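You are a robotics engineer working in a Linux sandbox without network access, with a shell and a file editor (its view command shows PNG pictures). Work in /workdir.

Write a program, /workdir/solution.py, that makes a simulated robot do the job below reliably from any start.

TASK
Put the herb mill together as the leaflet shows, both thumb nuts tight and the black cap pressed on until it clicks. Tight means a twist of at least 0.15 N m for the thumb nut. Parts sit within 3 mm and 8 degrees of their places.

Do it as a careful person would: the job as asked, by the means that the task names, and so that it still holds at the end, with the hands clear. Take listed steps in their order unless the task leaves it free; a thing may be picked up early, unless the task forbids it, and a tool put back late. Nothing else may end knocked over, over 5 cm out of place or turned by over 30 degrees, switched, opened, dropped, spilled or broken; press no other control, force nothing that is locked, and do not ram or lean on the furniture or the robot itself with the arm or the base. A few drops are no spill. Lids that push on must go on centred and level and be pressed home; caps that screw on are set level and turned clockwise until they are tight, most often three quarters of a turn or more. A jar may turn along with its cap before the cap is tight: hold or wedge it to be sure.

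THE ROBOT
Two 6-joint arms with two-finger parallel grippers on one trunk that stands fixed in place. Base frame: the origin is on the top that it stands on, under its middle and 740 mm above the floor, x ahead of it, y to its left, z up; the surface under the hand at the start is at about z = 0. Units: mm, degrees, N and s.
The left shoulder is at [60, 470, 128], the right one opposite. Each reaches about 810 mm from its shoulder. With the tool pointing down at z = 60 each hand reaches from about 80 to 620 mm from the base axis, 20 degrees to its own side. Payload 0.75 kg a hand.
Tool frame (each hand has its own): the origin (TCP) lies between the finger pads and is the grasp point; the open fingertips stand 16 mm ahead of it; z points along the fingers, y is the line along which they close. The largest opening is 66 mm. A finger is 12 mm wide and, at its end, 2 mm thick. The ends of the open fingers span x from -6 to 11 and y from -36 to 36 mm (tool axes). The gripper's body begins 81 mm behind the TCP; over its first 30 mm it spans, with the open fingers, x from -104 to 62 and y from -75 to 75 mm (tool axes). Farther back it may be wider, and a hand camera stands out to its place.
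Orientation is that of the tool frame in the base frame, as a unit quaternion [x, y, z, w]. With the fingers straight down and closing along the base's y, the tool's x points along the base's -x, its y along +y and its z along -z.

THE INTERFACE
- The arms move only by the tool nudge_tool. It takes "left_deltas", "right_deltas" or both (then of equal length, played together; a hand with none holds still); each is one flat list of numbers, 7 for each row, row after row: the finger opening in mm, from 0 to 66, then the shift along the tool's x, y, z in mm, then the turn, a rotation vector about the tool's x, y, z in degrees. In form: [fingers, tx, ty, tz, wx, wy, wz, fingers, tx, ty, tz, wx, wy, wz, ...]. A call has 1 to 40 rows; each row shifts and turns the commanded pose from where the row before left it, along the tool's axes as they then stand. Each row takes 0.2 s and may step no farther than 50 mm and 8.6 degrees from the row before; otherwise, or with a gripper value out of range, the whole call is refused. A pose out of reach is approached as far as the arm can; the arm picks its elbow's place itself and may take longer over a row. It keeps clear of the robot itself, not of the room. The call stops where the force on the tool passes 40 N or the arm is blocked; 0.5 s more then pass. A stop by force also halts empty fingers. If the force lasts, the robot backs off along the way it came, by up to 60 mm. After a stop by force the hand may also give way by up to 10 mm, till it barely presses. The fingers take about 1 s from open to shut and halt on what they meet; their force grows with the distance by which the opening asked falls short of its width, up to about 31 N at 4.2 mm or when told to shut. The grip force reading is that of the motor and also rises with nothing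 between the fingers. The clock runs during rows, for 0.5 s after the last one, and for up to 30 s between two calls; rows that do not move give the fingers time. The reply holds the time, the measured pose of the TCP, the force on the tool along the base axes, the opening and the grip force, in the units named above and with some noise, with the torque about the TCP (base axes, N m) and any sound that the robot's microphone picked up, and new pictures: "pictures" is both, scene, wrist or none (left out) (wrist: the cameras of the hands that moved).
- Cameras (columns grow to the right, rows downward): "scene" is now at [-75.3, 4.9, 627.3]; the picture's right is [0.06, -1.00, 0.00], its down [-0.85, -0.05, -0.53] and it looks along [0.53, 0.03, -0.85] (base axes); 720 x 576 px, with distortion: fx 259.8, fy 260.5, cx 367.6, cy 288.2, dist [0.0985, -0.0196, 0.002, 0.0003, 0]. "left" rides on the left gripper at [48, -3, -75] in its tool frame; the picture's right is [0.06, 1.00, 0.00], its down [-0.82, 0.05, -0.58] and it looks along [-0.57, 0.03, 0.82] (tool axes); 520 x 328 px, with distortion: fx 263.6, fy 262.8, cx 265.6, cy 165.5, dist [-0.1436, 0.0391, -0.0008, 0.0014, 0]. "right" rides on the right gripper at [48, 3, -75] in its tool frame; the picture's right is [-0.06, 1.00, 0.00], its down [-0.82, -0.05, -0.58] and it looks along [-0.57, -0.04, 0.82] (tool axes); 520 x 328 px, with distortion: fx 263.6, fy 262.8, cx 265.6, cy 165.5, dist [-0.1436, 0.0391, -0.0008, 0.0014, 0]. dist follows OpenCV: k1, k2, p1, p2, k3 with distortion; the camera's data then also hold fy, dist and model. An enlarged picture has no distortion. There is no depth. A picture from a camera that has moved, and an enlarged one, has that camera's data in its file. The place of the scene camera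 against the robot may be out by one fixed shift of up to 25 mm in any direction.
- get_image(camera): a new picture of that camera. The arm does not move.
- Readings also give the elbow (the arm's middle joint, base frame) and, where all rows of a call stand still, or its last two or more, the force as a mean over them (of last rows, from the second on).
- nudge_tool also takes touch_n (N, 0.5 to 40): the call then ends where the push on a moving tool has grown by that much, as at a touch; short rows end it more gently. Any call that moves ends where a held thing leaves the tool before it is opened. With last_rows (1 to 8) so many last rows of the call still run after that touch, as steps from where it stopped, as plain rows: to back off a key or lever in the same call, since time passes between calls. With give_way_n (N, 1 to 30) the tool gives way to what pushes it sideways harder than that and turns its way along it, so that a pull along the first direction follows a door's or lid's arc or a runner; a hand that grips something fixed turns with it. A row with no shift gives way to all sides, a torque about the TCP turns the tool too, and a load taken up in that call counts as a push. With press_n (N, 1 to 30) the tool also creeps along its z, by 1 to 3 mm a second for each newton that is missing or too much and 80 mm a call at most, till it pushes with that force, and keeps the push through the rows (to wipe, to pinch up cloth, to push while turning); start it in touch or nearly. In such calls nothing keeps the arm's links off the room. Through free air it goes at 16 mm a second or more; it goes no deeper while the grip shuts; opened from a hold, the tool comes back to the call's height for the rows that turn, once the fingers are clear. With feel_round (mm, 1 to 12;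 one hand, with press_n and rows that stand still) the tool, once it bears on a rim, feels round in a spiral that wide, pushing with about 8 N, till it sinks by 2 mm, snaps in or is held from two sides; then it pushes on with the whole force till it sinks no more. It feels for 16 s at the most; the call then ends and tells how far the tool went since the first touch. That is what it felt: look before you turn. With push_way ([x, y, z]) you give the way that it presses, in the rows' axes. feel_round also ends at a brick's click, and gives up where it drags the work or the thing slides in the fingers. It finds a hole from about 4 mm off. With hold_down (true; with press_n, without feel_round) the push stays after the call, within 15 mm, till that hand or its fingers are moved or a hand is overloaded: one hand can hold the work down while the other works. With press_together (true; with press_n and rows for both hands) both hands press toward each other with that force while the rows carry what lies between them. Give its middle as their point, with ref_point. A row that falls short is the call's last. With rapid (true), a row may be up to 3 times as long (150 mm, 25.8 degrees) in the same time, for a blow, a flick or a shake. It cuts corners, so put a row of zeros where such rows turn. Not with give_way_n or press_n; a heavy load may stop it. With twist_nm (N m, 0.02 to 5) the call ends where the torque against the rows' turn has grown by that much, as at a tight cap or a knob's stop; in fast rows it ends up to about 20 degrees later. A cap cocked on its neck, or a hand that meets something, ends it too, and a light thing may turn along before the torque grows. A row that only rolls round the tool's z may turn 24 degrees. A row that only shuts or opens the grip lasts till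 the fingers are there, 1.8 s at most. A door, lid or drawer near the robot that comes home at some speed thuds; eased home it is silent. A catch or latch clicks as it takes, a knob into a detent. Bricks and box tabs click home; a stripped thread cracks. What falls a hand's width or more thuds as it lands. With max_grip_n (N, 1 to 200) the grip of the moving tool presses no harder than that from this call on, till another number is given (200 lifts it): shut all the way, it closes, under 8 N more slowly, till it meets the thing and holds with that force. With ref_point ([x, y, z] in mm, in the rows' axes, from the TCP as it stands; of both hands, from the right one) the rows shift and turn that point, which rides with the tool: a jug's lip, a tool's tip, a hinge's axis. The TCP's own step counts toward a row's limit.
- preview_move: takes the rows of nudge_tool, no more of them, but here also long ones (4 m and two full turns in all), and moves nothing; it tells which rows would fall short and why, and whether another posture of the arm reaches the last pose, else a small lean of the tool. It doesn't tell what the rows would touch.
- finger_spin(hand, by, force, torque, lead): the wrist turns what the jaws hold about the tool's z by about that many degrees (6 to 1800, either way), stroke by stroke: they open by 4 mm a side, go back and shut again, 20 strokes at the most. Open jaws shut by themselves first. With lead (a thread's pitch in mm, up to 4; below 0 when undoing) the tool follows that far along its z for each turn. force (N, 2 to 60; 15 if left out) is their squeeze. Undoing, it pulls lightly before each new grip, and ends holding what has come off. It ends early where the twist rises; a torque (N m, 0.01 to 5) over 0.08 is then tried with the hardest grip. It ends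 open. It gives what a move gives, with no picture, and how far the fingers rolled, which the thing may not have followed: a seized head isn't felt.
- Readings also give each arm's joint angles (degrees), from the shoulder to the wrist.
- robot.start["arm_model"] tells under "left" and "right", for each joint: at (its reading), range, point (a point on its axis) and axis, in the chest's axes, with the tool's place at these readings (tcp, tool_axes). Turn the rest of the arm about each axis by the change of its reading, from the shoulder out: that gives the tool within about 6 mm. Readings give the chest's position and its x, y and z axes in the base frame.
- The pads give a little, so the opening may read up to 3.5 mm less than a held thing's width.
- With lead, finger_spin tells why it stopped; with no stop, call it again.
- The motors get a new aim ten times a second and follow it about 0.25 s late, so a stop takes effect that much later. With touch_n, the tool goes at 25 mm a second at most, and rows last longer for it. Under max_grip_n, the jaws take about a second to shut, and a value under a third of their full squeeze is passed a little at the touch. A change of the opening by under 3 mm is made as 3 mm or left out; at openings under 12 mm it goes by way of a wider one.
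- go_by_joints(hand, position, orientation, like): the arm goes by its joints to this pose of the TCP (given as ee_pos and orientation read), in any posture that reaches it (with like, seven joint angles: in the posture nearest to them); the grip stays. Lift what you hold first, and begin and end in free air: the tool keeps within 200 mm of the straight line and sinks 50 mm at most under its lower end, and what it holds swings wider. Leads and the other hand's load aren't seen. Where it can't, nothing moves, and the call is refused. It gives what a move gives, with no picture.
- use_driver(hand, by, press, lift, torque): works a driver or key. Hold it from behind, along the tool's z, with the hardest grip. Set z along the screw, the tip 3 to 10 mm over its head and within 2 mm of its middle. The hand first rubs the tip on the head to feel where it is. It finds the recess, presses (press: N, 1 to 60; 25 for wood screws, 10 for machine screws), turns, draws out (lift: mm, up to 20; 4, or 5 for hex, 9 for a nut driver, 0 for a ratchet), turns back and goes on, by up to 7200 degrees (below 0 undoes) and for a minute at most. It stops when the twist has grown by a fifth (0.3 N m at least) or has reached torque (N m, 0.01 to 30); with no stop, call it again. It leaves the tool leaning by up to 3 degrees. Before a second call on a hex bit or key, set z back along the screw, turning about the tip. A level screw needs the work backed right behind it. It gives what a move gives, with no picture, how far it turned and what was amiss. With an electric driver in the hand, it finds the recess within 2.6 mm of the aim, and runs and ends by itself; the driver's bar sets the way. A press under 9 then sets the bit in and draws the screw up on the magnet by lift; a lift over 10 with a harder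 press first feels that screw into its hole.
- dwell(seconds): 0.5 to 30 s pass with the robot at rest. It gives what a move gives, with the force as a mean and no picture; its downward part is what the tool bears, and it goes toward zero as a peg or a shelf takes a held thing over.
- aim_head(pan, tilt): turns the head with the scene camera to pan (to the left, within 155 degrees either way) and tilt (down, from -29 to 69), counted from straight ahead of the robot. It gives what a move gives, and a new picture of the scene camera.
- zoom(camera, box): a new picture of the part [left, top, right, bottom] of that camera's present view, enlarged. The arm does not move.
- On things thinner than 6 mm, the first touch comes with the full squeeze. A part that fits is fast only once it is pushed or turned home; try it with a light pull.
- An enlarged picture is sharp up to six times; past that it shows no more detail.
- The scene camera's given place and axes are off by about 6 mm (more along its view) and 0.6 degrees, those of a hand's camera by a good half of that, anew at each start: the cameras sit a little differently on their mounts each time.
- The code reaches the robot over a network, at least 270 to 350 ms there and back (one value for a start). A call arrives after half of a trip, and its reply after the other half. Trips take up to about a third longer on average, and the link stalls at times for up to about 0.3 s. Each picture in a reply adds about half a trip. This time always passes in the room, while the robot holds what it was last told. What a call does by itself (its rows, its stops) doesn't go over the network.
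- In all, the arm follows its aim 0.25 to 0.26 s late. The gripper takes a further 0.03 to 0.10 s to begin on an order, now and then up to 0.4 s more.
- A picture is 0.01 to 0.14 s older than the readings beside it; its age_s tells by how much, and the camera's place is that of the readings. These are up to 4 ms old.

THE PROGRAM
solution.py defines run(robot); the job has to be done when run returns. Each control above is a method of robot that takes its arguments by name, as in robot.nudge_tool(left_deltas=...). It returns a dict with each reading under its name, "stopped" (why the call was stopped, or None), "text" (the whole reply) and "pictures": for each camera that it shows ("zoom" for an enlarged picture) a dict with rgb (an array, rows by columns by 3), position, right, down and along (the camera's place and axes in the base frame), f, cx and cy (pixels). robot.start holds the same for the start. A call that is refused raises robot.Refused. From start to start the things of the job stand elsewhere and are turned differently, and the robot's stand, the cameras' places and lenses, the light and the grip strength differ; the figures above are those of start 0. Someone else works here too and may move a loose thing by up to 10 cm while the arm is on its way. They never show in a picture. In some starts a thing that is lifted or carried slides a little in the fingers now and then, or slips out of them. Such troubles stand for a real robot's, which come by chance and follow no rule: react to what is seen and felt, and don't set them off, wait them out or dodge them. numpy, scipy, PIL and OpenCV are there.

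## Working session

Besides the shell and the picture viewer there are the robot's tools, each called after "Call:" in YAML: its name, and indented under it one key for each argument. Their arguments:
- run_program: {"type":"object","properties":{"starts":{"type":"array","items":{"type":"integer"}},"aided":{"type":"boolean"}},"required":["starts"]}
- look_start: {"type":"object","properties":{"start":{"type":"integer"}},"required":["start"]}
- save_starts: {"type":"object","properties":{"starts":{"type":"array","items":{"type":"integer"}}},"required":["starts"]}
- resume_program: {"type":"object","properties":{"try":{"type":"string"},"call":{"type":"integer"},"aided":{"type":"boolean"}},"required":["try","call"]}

Start 0 reads:
clock: 0.0
left_ee_pos: [320.4, 149.6, 247.2]
left_orientation: [0.002, 1.0, 0.008, -0.006]
left_contact_force: [-0.3, 0.0, 0.7]
left_ft_torque: [-0.02, 0.0, -0.01]
left_gripper_width: 65.9
left_finger_force: 0.1
left_joint angles: [50.9, 11.7, 0.0, 71.2, 0.0, 98.3, 50.6]
left_elbow: [135.0, 378.0, 410.1]
right_ee_pos: [338.5, -95.9, 246.0]
right_orientation: [-0.004, 1.0, -0.009, -0.007]
right_contact_force: [-0.1, 0.6, -0.5]
right_ft_torque: [0.03, 0.01, 0.03]
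right_gripper_width: 65.9
right_finger_force: 0.0
right_joint angles: [53.3, 24.7, 0.0, 51.9, 0.0, 104.8, 52.8]
right_elbow: [167.0, -325.9, 376.0]
chest position: [-0.2, 0.0, 128.0]
chest axes: [[1.0, -0.0002, 0.0], [0.0002, 1.0, 0.0], [0.0, 0.0, 1.0]]
head pan, tilt: [3.3, 58.3]
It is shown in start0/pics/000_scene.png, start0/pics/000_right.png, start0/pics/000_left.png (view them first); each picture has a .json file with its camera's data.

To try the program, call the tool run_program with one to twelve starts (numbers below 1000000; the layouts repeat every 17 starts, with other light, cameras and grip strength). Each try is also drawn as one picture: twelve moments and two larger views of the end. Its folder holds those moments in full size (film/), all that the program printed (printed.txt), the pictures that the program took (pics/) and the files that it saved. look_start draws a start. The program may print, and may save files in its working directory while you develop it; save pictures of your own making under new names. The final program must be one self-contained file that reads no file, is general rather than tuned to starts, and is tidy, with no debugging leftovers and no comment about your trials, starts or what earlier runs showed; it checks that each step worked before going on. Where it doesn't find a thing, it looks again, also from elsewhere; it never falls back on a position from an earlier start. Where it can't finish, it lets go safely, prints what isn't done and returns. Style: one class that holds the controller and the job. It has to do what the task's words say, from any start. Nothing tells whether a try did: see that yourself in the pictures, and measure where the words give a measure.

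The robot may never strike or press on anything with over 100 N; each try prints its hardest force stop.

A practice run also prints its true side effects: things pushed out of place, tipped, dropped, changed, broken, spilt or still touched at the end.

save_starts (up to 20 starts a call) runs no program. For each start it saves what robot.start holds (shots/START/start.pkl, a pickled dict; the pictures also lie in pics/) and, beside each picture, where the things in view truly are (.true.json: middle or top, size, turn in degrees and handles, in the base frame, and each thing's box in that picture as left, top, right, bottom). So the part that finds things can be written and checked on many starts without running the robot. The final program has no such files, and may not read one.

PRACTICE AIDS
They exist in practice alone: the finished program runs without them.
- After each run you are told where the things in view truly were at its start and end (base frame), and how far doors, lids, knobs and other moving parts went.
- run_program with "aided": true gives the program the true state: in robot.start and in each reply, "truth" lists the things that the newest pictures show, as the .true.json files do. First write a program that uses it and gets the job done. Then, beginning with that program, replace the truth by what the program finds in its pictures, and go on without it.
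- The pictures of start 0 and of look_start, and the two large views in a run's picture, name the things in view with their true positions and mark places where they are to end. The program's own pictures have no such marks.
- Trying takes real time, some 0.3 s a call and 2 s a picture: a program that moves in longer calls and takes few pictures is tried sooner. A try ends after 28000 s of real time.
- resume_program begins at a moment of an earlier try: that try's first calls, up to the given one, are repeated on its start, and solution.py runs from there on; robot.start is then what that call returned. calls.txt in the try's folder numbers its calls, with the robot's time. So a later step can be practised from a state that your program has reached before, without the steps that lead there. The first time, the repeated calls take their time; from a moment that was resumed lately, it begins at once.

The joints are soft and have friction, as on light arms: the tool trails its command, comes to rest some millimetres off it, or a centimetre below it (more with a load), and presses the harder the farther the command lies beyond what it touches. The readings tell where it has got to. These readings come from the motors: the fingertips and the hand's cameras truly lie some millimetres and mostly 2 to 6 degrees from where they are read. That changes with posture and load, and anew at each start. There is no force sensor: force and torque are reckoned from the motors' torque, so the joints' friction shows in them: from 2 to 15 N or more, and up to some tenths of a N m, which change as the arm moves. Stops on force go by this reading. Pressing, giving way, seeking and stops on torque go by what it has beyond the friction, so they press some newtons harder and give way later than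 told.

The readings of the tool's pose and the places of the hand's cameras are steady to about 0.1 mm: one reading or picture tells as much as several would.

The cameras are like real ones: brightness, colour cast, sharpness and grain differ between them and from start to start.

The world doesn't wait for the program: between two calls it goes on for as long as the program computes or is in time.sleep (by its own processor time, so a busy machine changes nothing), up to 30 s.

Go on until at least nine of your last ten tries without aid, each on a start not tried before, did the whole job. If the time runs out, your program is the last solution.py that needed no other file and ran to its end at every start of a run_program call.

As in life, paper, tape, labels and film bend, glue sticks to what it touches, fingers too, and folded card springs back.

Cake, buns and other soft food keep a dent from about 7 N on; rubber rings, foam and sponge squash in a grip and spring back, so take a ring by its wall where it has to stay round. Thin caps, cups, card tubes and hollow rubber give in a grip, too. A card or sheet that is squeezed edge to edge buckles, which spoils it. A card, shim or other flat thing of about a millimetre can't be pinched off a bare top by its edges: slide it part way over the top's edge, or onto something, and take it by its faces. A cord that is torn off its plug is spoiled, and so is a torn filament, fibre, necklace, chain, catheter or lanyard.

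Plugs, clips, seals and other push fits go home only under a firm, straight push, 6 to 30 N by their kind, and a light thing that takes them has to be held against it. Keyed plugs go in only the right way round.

```bash
cd /workdir; ls -laR . | head -50; for f in start0/pics/*.json; do echo $f; cat $f; echo; done; nproc; python3 -V; pip list 2>/dev/null
```

```text
.:
total 16
drwxr-xr-x  4 agent agent 4096 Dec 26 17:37 .
drwxr-xr-x 22 root  root  4096 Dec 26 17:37 ..
drwxr-xr-x  2 agent agent 4096 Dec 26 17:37 pics
drwxr-xr-x  3 agent agent 4096 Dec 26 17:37 start0

./pics:
total 8
drwxr-xr-x 2 agent agent 4096 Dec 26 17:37 .
drwxr-xr-x 4 agent agent 4096 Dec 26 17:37 ..

./start0:
total 12
drwxr-xr-x 3 agent agent 4096 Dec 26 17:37 .
drwxr-xr-x 4 agent agent 4096 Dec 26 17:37 ..
drwxr-xr-x 2 agent agent 4096 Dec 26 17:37 pics

./start0/pics:
total 1004
drwxr-xr-x 2 agent agent   4096 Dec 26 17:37 .
drwxr-xr-x 3 agent agent   4096 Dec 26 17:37 ..
-rw-r--r-- 1 agent agent    273 Jan  1  1970 000_left.json
-rw-r--r-- 1 agent agent 256529 Jan  1  1970 000_left.png
-rw-r--r-- 1 agent agent    276 Jan  1  1970 000_right.json
-rw-r--r-- 1 agent agent 231291 Jan  1  1970 000_right.png
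-rw-r--r-- 1 agent agent    267 Jan  1  1970 000_scene.json
-rw-r--r-- 1 agent agent 515024 Jan  1  1970 000_scene.png
start0/pics/000_left.json
{"position": [273.0, 145.7, 322.7], "right": [-0.0561, 0.9983, 0.0154], "down": [0.8239, 0.0375, 0.5656], "along": [0.564, 0.0443, -0.8246], "f": 263.6, "cx": 265.6, "cy": 165.5, "fy": 262.8, "dist": [-0.1436, 0.0391, -0.0008, 0.0014, 0], "model": "radial", "age_s": 0.033}
start0/pics/000_right.json
{"position": [292.3, -92.0, 320.3], "right": [0.0509, 0.9985, -0.0199], "down": [0.8249, -0.0307, 0.5645], "along": [0.5631, -0.0451, -0.8251], "f": 263.6, "cx": 265.6, "cy": 165.5, "fy": 262.8, "dist": [-0.1436, 0.0391, -0.0008, 0.0014, 0], "model": "radial", "age_s": 0.028}
start0/pics/000_scene.json
{"position": [-75.3, 4.9, 627.3], "right": [0.0571, -0.9984, 0.0], "down": [-0.849, -0.0485, -0.5262], "along": [0.5253, 0.03, -0.8504], "f": 259.8, "cx": 367.6, "cy": 288.2, "fy": 260.5, "dist": [0.0985, -0.0196, 0.002, 0.0003, 0], "model": "radial", "age_s": 0.046}
2
Python 3.13.15
```

View /workdir/start0/pics/000_scene.png

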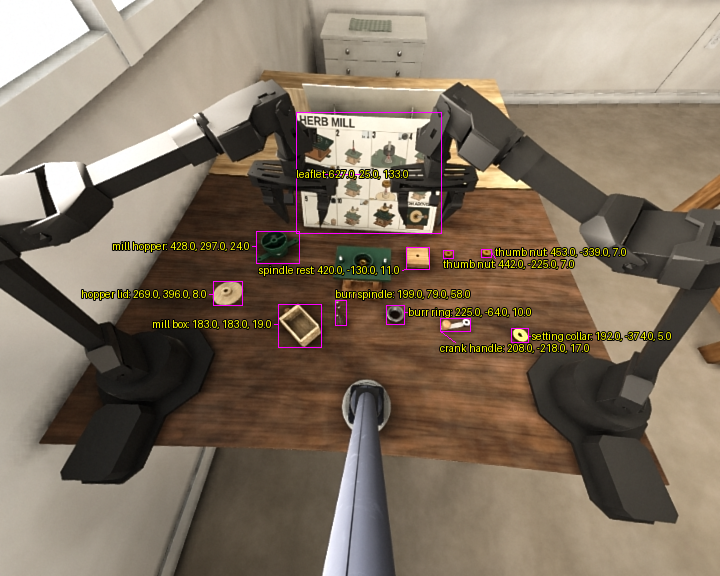

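View /workdir/start0/pics/000_right.png

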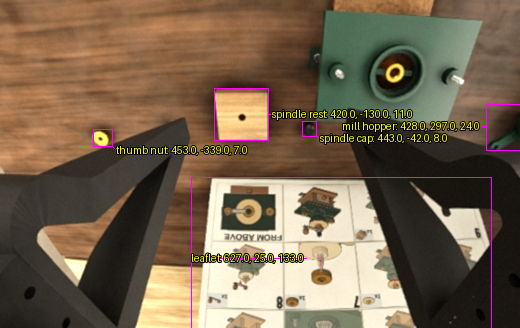

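View /workdir/start0/pics/000_left.png

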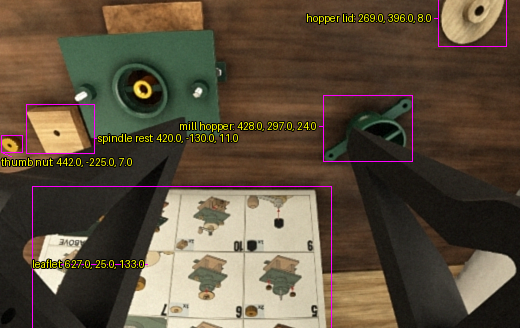

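```bash
cd /workdir; cat > solution.py <<'E'
from PIL import Image
import numpy as np
def run(robot):
    print({k:v for k,v in robot.start.items() if k!='pictures'})
    def z(name,cam,box):
        r=robot.zoom(camera=cam,box=box)
        p=r['pictures']['zoom']; print(name,p['rgb'].shape,{k:v for k,v in p.items() if k!='rgb'})
        Image.fromarray(p['rgb']).save(name+'.png')
        return r
    # move the hands apart
    rows=lambda dy:[66,0,dy,0,0,0,0]*6
    r=robot.nudge_tool(left_deltas=rows(30),right_deltas=rows(-35),pictures='both')
    print(r['text'])
    r=z('leaf','scene',[290,105,450,240])
    print(r['text'])
    for i,(x,y) in enumerate([(295,110),(365,110),(295,165),(365,165)]):
        z('leaf%d'%i,'scene',[x,y,x+85,y+70])
    z('mill','scene',[320,230,410,305])
    z('partsL','scene',[200,220,360,355])
    z('partsR','scene',[375,225,535,355])
E
```

```text
(no output)
```

Call:
run_program:
  starts: [0]
  aided: true

```text
start 0: the program ran to its end; ended at 9 s after 9 calls; force stops 0; side effects: none; picture: runs/001_start0/film.png
truly, at the start (base frame, mm): mill box middle [183.0, 183.0, 19.0], turned 138.0 degrees; burr spindle middle [199.0, 79.0, 58.0], turned 59.0 degrees; burr ring middle [225.0, -64.0, 10.0], turned 167.0 degrees; mill hopper middle [428.0, 297.0, 24.0], turned 131.0 degrees; hopper lid middle [269.0, 396.0, 8.0], turned 68.0 degrees; setting collar middle [192.0, -374.0, 5.0], turned 9.0 degrees; crank handle middle [208.0, -218.0, 17.0], turned 106.0 degrees; thumb nut middle [453.0, -339.0, 7.0], turned -11.0 degrees; thumb nut middle [442.0, -225.0, 7.0], turned -4.0 degrees; spindle cap middle [443.0, -42.0, 8.0], turned 48.0 degrees; spindle rest middle [420.0, -130.0, 11.0], turned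 -90.0 degrees; leaflet middle [627.0, 25.0, 133.0], turned -91.0 degrees
truly, at the end (base frame, mm): mill box middle [183.0, 183.0, 19.0], turned 138.0 degrees; burr spindle middle [199.0, 79.0, 58.0], turned 59.0 degrees; burr ring middle [225.0, -64.0, 10.0], turned 167.0 degrees; mill hopper middle [428.0, 297.0, 24.0], turned 131.0 degrees; hopper lid middle [269.0, 396.0, 8.0], turned 68.0 degrees; setting collar middle [192.0, -374.0, 5.0], turned 9.0 degrees; crank handle middle [208.0, -218.0, 17.0], turned 106.0 degrees; thumb nut middle [453.0, -339.0, 7.0], turned -11.0 degrees; thumb nut middle [442.0, -225.0, 7.0], turned -4.0 degrees; spindle cap middle [443.0, -42.0, 8.0], turned 48.0 degrees; spindle rest middle [420.0, -130.0, 11.0], turned -90.0 degrees
ht_ft_torque: [0.02, 0.08, -0.07]
right_gripper_width: 65.9
right_finger_force: 0.1
right_joint angles: [30.3, -5.3, 0.0, 92.2, 0.0, 94.3, 30.1]
right_elbow: [87.1, -454.0, 431.9]
left joints allow a turn about the tool's z of: [200.0, -140.0]
right joints allow a turn about the tool's z of: [140.0, -200.0]
chest position: [-0.2, 0.0, 128.0]
chest axes: [[1.0, 0.0, 0.0], [0.0, 1.0, 0.0], [0.0, 0.0, 1.0]]
head pan, tilt: [3.3, 58.3]
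leaf (579, 720, 3) {'position': array([-75.3,   4.9, 627.3]), 'right': array([ 0.0573, -0.9984,  0.    ]), 'down': array([-0.849 , -0.0487, -0.5262]), 'along': array([ 0.5253,  0.0301, -0.8504]), 'f': 1168.6, 'cx': 349.5, 'cy': 792.4, 'age_s': 0.042}
4.50 times; it has an f, cx and cy of its own
leaf0 (579, 720, 3) {'position': array([-75.3,   4.9, 627.3]), 'right': array([ 0.0573, -0.9984,  0.    ]), 'down': array([-0.849 , -0.0487, -0.5262]), 'along': array([ 0.5253,  0.0301, -0.8504]), 'f': 2245.7, 'cx': 614.6, 'cy': 1488.4, 'age_s': 0.021}
leaf1 (579, 720, 3) {'position': array([-75.3,   4.9, 627.3]), 'right': array([ 0.0573, -0.9984,  0.    ]), 'down': array([-0.849 , -0.0487, -0.5262]), 'along': array([ 0.5253,  0.0301, -0.8504]), 'f': 2249.7, 'cx': 22.4, 'cy': 1489.5, 'age_s': 0.036}
leaf2 (579, 720, 3) {'position': array([-75.3,   4.9, 627.3]), 'right': array([ 0.0573, -0.9984,  0.    ]), 'down': array([-0.849 , -0.0487, -0.5262]), 'along': array([ 0.5253,  0.0301, -0.8504]), 'f': 2206.0, 'cx': 612.6, 'cy': 1024.5, 'age_s': 0.025}
leaf3 (579, 720, 3) {'position': array([-75.3,   4.9, 627.3]), 'right': array([ 0.0573, -0.9984,  0.    ]), 'down': array([-0.849 , -0.0487, -0.5262]), 'along': array([ 0.5253,  0.0301, -0.8504]), 'f': 2201.1, 'cx': 26.3, 'cy': 1022.9, 'age_s': 0.044}
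mill (579, 720, 3) {'position': array([-75.3,   4.9, 627.3]), 'right': array([ 0.0573, -0.9984,  0.    ]), 'down': array([-0.849 , -0.0487, -0.5262]), 'along': array([ 0.5253,  0.0301, -0.8504]), 'f': 2016.8, 'cx': 379.8, 'cy': 448.7, 'age_s': 0.029}
partsL (579, 720, 3) {'position': array([-75.3,   4.9, 627.3]), 'right': array([ 0.0573, -0.9984,  0.    ]), 'down': array([-0.849 , -0.0487, -0.5262]), 'along': array([ 0.5253,  0.0301, -0.8504]), 'f': 1123.8, 'cx': 726.7, 'cy': 292.7, 'age_s': 0.025}
partsR (579, 720, 3) {'position': array([-75.3,   4.9, 627.3]), 'right': array([ 0.0573, -0.9984,  0.    ]), 'down': array([-0.849 , -0.0487, -0.5262]), 'along': array([ 0.5253,  0.0301, -0.8504]), 'f': 1166.6, 'cx': -19.5, 'cy': 281.9, 'age_s': 0.037}
```

Call:
save_starts:
  starts: [0,1,2,3,4,5,6,7,8,9,10,11,12,13,14,15,16]

```text
shots/0: start.pkl, pics/000_scene.true.json, pics/000_right.true.json, pics/000_left.true.json
shots/1: start.pkl, pics/000_scene.true.json, pics/000_right.true.json, pics/000_left.true.json
shots/2: start.pkl, pics/000_scene.true.json, pics/000_right.true.json, pics/000_left.true.json
shots/3: start.pkl, pics/000_scene.true.json, pics/000_right.true.json, pics/000_left.true.json
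shots/4: start.pkl, pics/000_scene.true.json, pics/000_right.true.json, pics/000_left.true.json
shots/5: start.pkl, pics/000_scene.true.json, pics/000_right.true.json, pics/000_left.true.json
shots/6: start.pkl, pics/000_scene.true.json, pics/000_right.true.json, pics/000_left.true.json
shots/7: start.pkl, pics/000_scene.true.json, pics/000_right.true.json, pics/000_left.true.json
shots/8: start.pkl, pics/000_scene.true.json, pics/000_right.true.json, pics/000_left.true.json
shots/9: start.pkl, pics/000_scene.true.json, pics/000_right.true.json, pics/000_left.true.json
shots/10: start.pkl, pics/000_scene.true.json, pics/000_right.true.json, pics/000_left.true.json
shots/11: start.pkl, pics/000_scene.true.json, pics/000_right.true.json, pics/000_left.true.json
shots/12: start.pkl, pics/000_scene.true.json, pics/000_right.true.json, pics/000_left.true.json
shots/13: start.pkl, pics/000_scene.true.json, pics/000_right.true.json, pics/000_left.true.json
shots/14: start.pkl, pics/000_scene.true.json, pics/000_right.true.json, pics/000_left.true.json
shots/15: start.pkl, pics/000_scene.true.json, pics/000_right.true.json, pics/000_left.true.json
shots/16: start.pkl, pics/000_scene.true.json, pics/000_right.true.json, pics/000_left.true.json
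```

```bash
cd /workdir; ls -R runs/001_start0; cat runs/001_start0/printed.txt | head -60; cat shots/0/pics/000_scene.true.json; cat runs/001_start0/calls.txt; which gcc g++ cc; python3 -c "import numpy,scipy,cv2,PIL;print(numpy.__version__,scipy.__version__,cv2.__version__,PIL.__version__)"; python3 -c "import torch"; python3 -c "import matplotlib"; free -g
```

```text
runs/001_start0:
calls.txt
film
film.png
leaf.png
leaf0.png
leaf1.png
leaf2.png
leaf3.png
mill.png
partsL.png
partsR.png
pics
printed.txt
solution.py

runs/001_start0/film:
00_0s.png
01_0s.png
02_2s.png
03_2s.png
04_2s.png
05_2s.png
06_8s.png
07_8s.png
08_8s.png
09_8s.png
10_9s.png
11_9s.png

runs/001_start0/pics:
000_left.json
000_left.png
000_right.json
000_right.png
000_scene.json
000_scene.png
001_left.json
001_left.png
001_right.json
001_right.png
001_scene.json
001_scene.png
002_zoom.json
002_zoom.png
003_zoom.json
003_zoom.png
004_zoom.json
004_zoom.png
005_zoom.json
005_zoom.png
006_zoom.json
006_zoom.png
007_zoom.json
007_zoom.png
008_zoom.json
008_zoom.png
010_zoom.json
010_zoom.png
{'stopped': None, 'text': 'clock: 0.0\nleft_ee_pos: [320.4, 149.6, 247.2]\nleft_orientation: [0.002, 1.0, 0.008, -0.006]\nleft_contact_force: [-0.3, 0.0, 0.7]\nleft_ft_torque: [-0.02, 0.0, -0.01]\nleft_gripper_width: 65.9\nleft_finger_force: 0.1\nleft_joint angles: [50.9, 11.7, 0.0, 71.2, 0.0, 98.3, 50.6]\nleft_elbow: [135.0, 378.0, 410.1]\nright_ee_pos: [338.5, -95.9, 246.0]\nright_orientation: [-0.004, 1.0, -0.009, -0.007]\nright_contact_force: [-0.1, 0.6, -0.5]\nright_ft_torque: [0.03, 0.01, 0.03]\nright_gripper_width: 65.9\nright_finger_force: 0.0\nright_joint angles: [53.3, 24.7, 0.0, 51.9, 0.0, 104.8, 52.8]\nright_elbow: [167.0, -325.9, 376.0]\nchest position: [-0.2, 0.0, 128.0]\nchest axes: [[1.0, -0.0002,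 0.0], [0.0002, 1.0, 0.0], [0.0, 0.0, 1.0]]\nhead pan, tilt: [3.3, 58.3]', 'clock': 0.0, 'left_ee_pos': [320.4, 149.6, 247.2], 'left_orientation': [0.002, 1.0, 0.008, -0.006], 'left_contact_force': [-0.3, 0.0, 0.7], 'left_ft_torque': [-0.02, 0.0, -0.01], 'left_gripper_width': 65.9, 'left_finger_force': 0.1, 'left_joint angles': [50.9, 11.7, 0.0, 71.2, 0.0, 98.3, 50.6], 'left_elbow': [135.0, 378.0, 410.1], 'right_ee_pos': [338.5, -95.9, 246.0], 'right_orientation': [-0.004, 1.0, -0.009, -0.007], 'right_contact_force': [-0.1, 0.6, -0.5], 'right_ft_torque': [0.03, 0.01, 0.03], 'right_gripper_width': 65.9, 'right_finger_force': 0.0, 'right_joint angles': [53.3, 24.7, 0.0, 51.9, 0.0, 104.8, 52.8], 'right_elbow': [167.0, -325.9, 376.0], 'chest position': [-0.2, 0.0, 128.0], 'chest axes': [[1.0, -0.0002, 0.0], [0.0002, 1.0, 0.0], [0.0, 0.0, 1.0]], 'head pan, tilt': [3.3, 58.3], 'truth': [{'name': 'mill box', 'centre': [183.0, 183.0, 19.0], 'size': [58.0, 105.0, 38.0], 'yaw': 138.0, 'tilt': 0, 'foot_top_z': [0.0, 38.0]}, {'name': 'burr spindle', 'centre': [199.0, 79.0, 58.0], 'size': [30.0, 30.0, 115.0], 'yaw': 59.0, 'tilt': 0, 'foot_top_z': [0.0, 115.0]}, {'name': 'burr ring', 'centre': [225.0, -64.0, 10.0], 'size': [46.0, 46.0, 20.0], 'yaw': 167.0, 'tilt': 0, 'foot_top_z': [0.0, 20.0]}, {'name': 'mill hopper', 'centre': [428.0, 297.0, 24.0], 'size': [139.0, 72.0, 48.0], 'yaw': 131.0, 'tilt': 0, 'foot_top_z': [0.0, 48.0], 'handles': [[428.0, 297.0, 42.0]]}, {'name': 'hopper lid', 'centre': [269.0, 396.0, 8.0], 'size': [74.0, 74.0, 15.0], 'yaw': 68.0, 'tilt': 0, 'foot_top_z': [0.0, 15.0], 'handles': [[269.0, 396.0, 10.0]]}, {'name': 'setting collar', 'centre': [192.0, -374.0, 5.0], 'size': [34.0, 34.0, 10.0], 'yaw': 9.0, 'tilt': 0, 'foot_top_z': [0.0, 10.0]}, {'name': 'crank handle',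 'centre': [208.0, -218.0, 17.0], 'size': [77.0, 22.0, 33.0], 'yaw': 106.0, 'tilt': 0, 'foot_top_z': [0.0, 33.0]}, {'name': 'thumb nut', 'centre': [453.0, -339.0, 7.0], 'size': [24.0, 24.0, 14.0], 'yaw': -11.0, 'tilt': 0, 'foot_top_z': [0.0, 14.0]}, {'name': 'thumb nut', 'centre': [442.0, -225.0, 7.0], 'size': [24.0, 24.0, 14.0], 'yaw': -4.0, 'tilt': 0, 'foot_top_z': [0.0, 14.0]}, {'name': 'spindle cap', 'centre': [443.0, -42.0, 8.0], 'size': [18.0, 18.0, 15.0], 'yaw': 48.0, 'tilt': 0, 'foot_top_z': [0.0, 15.0]}, {'name': 'spindle rest', 'centre': [420.0, -130.0, 11.0], 'size': [64.0, 64.0, 22.0], 'yaw': -90.0, 'tilt': 0, 'foot_top_z': [0.0, 22.0]}, {'name': 'leaflet', 'centre': [627.0, 25.0, 133.0], 'size': [420.0, 193.0, 265.0], 'yaw': -91.0, 'tilt': 0, 'foot_top_z': [0.0, 265.0]}], 'arm_model': {'left': {'at': [50.88, 11.69, 0.0, 71.15, 0.02, 98.3, 50.62], 'range': [[-175.0, 175.0], [-104.0, 70.0], [0.0, 0.0], [2.0, 178.0], [-175.0, 175.0], [-105.0, 126.0], [-175.0, 175.0]], 'point': [[60.0, 470.0, -48.0], [60.0, 470.0, 0.0], [60.0, 470.0, 0.0], [135.2, 377.6, 281.7], [260.4, 223.6, 306.7], [323.0, 146.6, 319.1], [321.6, 148.3, 214.4]], 'axis': [[0.0, 0.0, -1.0], [0.7758, 0.6309, 0.0], [0.0, 0.0, 0.0], [0.7758, 0.6309, 0.0], [-0.626, 0.7698, -0.1246], [0.7759, 0.6309, -0.0004], [0.0129, -0.0153, 0.9998]], 'slides': [False, False, False, False, False, False, False], 'tcp': [320.5, 149.7, 119.4], 'tool_axes': [[-0.9999, 0.0038, 0.0122], [0.0039, 0.9999, 0.0153], [-0.0121, 0.0153, -0.9998]]}, 'right': {'at': [53.31, 24.66, 0.0, 51.86, 0.03, 104.81, 52.77], 'range': [[-175.0, 175.0], [-104.0, 70.0], [0.0, 0.0], [2.0, 178.0], [-175.0, 175.0], [-105.0, 126.0], [-175.0, 175.0]], 'point': [[60.0, -470.0, -48.0], [60.0, -470.0, 0.0], [60.0, -470.0, 0.0], [167.1, -326.2, 247.8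], [283.3, -170.3, 294.5], [341.4, -92.3, 317.8], [339.9, -94.2, 213.1]], 'axis': [[0.0, 0.0, 1.0], [-0.8019, 0.5975, 0.0], [0.0, 0.0, 0.0], [-0.8019, 0.5975, 0.0], [0.581, 0.7798, 0.2332], [-0.802, 0.5974, 0.0005], [-0.0143, -0.0183, -0.9997]], 'slides': [False, False, False, False, False, False, False], 'tcp': [338.6, -96.0, 118.1], 'tool_axes': [[-0.9999, -0.0086, 0.0136], [-0.0089, 0.9998, -0.0182], [-0.0135, -0.0183, -0.9997]]}}}
clock: 1.9
left_ee_pos: [322.4, 329.4, 248.3]
left_orientation: [0.001, 1.0, 0.005, -0.009]
left_contact_force: [3.3, -2.1, 3.1]
left_ft_torque: [0.04, 0.0, 0.04]
left_gripper_width: 65.9
left_finger_force: 0.2
left_joint angles: [28.2, -10.8, 0.0, 98.1, -0.1, 93.9, 28.1]
left_elbow: [61.9, 469.1, 434.2]
right_ee_pos: [342.2, -304.9, 248.7]
right_orientation: [-0.002, 1.0, -0.005, -0.009]
right_contact_force: [3.8, 3.1, 2.5]
right_ft_torque: [0.02, 0.08, -0.07]
right_gripper_width: 65.9
right_finger_force: 0.1
right_joint angles: [30.3, -5.3, 0.0, 92.2, 0.0, 94.3, 30.1]
right_elbow: [87.1, -454.0, 431.9]
left joints allow a turn about the tool's z of: [200.0, -140.0]
right joints allow a turn about the tool's z of: [140.0, -200.0]
chest position: [-0.2, 0.0, 128.0]
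chest axes: [[1.0, 0.0, 0.0], [0.0, 1.0, 0.0], [0.0, 0.0, 1.0]]
head pan, tilt: [3.3, 58.3]
leaf (579, 720, 3) {'position': array([-75.3,   4.9, 627.3]), 'right': array([ 0.0573, -0.9984,  0.    ]), 'down': array([-0.849 , -0.0487, -0.5262]), 'along': array([ 0.5253,  0.0301, -0.8504]), 'f': 1168.6, 'cx': 349.5, 'cy': 792.4, 'age_s': 0.042}
4.50 times; it has an f, cx and cy of its own
leaf0 (579, 720, 3) {'position': array([-75.3,   4.9, 627.3]), 'right': array([ 0.0573, -0.9984,  0.    ]), 'down': array([-0.849 , -0.0487, -0.5262]), 'along': array([ 0.5253,  0.0301, -0.8504]), 'f': 2245.7, 'cx': 614.6, 'cy': 1488.4, 'age_s': 0.021}
leaf1 (579, 720, 3) {'position': array([-75.3,   4.9, 627.3]), 'right': array([ 0.0573, -0.9984,  0.    ]), 'down': array([-0.849 , -0.0487, -0.5262]), 'along': array([ 0.5253,  0.0301, -0.8504]), 'f': 2249.7, 'cx': 22.4, 'cy': 1489.5, 'age_s': 0.036}
leaf2 (579, 720, 3) {'position': array([-75.3,   4.9, 627.3]), 'right': array([ 0.0573, -0.9984,  0.    ]), 'down': array([-0.849 , -0.0487, -0.5262]), 'along': array([ 0.5253,  0.0301, -0.8504]), 'f': 2206.0, 'cx': 612.6, 'cy': 1024.5, 'age_s': 0.025}
leaf3 (579, 720, 3) {'position': array([-75.3,   4.9, 627.3]), 'right': array([ 0.0573, -0.9984,  0.    ]), 'down': array([-0.849 , -0.0487, -0.5262]), 'along': array([ 0.5253,  0.0301, -0.8504]), 'f': 2201.1, 'cx': 26.3, 'cy': 1022.9, 'age_s': 0.044}
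mill (579, 720, 3) {'position': array([-75.3,   4.9, 627.3]), 'right': array([ 0.0573, -0.9984,  0.    ]), 'down': array([-0.849 , -0.0487, -0.5262]), 'along': array([ 0.5253,  0.0301, -0.8504]), 'f': 2016.8, 'cx': 379.8, 'cy': 448.7, 'age_s': 0.029}
partsL (579, 720, 3) {'position': array([-75.3,   4.9, 627.3]), 'right': array([ 0.0573, -0.9984,  0.    ]), 'down': array([-0.849 , -0.0487, -0.5262]), 'along': array([ 0.5253,  0.0301, -0.8504]), 'f': 1123.8, 'cx': 726.7, 'cy': 292.7, 'age_s': 0.025}
partsR (579, 720, 3) {'position': array([-75.3,   4.9, 627.3]), 'right': array([ 0.0573, -0.9984,  0.    ]), 'down': array([-0.849 , -0.0487, -0.5262]), 'along': array([ 0.5253,  0.0301, -0.8504]), 'f': 1166.6, 'cx': -19.5, 'cy': 281.9, 'age_s': 0.037}
{"time_s": 0.0, "things": [{"name": "mill box", "centre": [183.0, 183.0, 19.0], "size": [58.0, 105.0, 38.0], "yaw": 138.0, "tilt": 0, "foot_top_z": [0.0, 38.0], "box": [278, 304, 321, 347]}, {"name": "burr spindle", "centre": [199.0, 79.0, 58.0], "size": [30.0, 30.0, 115.0], "yaw": 59.0, "tilt": 0, "foot_top_z": [0.0, 115.0], "box": [335, 300, 346, 325]}, {"name": "burr ring", "centre": [225.0, -64.0, 10.0], "size": [46.0, 46.0, 20.0], "yaw": 167.0, "tilt": 0, "foot_top_z": [0.0, 20.0], "box": [386, 305, 404, 324]}, {"name": "mill hopper", "centre": [428.0, 297.0, 24.0], "size": [139.0, 72.0, 48.0], "yaw": 131.0, "tilt": 0, "foot_top_z": [0.0, 48.0], "handles": [[428.0, 297.0, 42.0]], "box": [256, 231, 299, 263]}, {"name": "hopper lid", "centre": [269.0, 396.0, 8.0], "size": [74.0, 74.0, 15.0], "yaw": 68.0, "tilt": 0, "foot_top_z": [0.0, 15.0], "handles": [[269.0, 396.0, 10.0]], "box": [213, 281, 242, 305]}, {"name": "setting collar", "centre": [192.0, -374.0, 5.0], "size": [34.0, 34.0, 10.0], "yaw": 9.0, "tilt": 0, "foot_top_z":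 [0.0, 10.0], "box": [511, 328, 528, 342]}, {"name": "crank handle", "centre": [208.0, -218.0, 17.0], "size": [77.0, 22.0, 33.0], "yaw": 106.0, "tilt": 0, "foot_top_z": [0.0, 33.0], "box": [440, 318, 470, 331]}, {"name": "thumb nut", "centre": [453.0, -339.0, 7.0], "size": [24.0, 24.0, 14.0], "yaw": -11.0, "tilt": 0, "foot_top_z": [0.0, 14.0], "box": [481, 249, 491, 257]}, {"name": "thumb nut", "centre": [442.0, -225.0, 7.0], "size": [24.0, 24.0, 14.0], "yaw": -4.0, "tilt": 0, "foot_top_z": [0.0, 14.0], "box": [443, 250, 453, 258]}, {"name": "spindle cap", "centre": [443.0, -42.0, 8.0], "size": [18.0, 18.0, 15.0], "yaw": 48.0, "tilt": 0, "foot_top_z": [0.0, 15.0]}, {"name": "spindle rest", "centre": [420.0, -130.0, 11.0], "size": [64.0, 64.0, 22.0], "yaw": -90.0, "tilt": 0, "foot_top_z": [0.0, 22.0], "box": [406, 247, 429, 269]}, {"name": "leaflet", "centre": [627.0, 25.0, 133.0], "size": [420.0, 193.0, 265.0], "yaw": -91.0, "tilt": 0, "foot_top_z": [0.0, 265.0], "box": [296, 112, 441, 233]}]}1 1.9 s nudge_tool
2 2.8 s zoom
3 3.6 s zoom
4 4.4 s zoom
5 5.2 s zoom
6 6.0 s zoom
7 6.8 s zoom
8 7.6 s zoom
9 8.4 s zoom
2.3.5 1.16.1 4.12.0 12.3.0
               total        used        free      shared  buff/cache   available
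Mem:               3           0           3           0           0           3
Swap:              0           0           0which: no gcc in (/usr/local/sbin:/usr/local/bin:/usr/sbin:/usr/bin:/sbin:/bin)
which: no g++ in (/usr/local/sbin:/usr/local/bin:/usr/sbin:/usr/bin:/sbin:/bin)
which: no cc in (/usr/local/sbin:/usr/local/bin:/usr/sbin:/usr/bin:/sbin:/bin)
Traceback (most recent call last):
  File "<string>", line 1, in <module>
    import torch
ModuleNotFoundError: No module named 'torch'
Traceback (most recent call last):
  File "<string>", line 1, in <module>
    import matplotlib
ModuleNotFoundError: No module named 'matplotlib'
```

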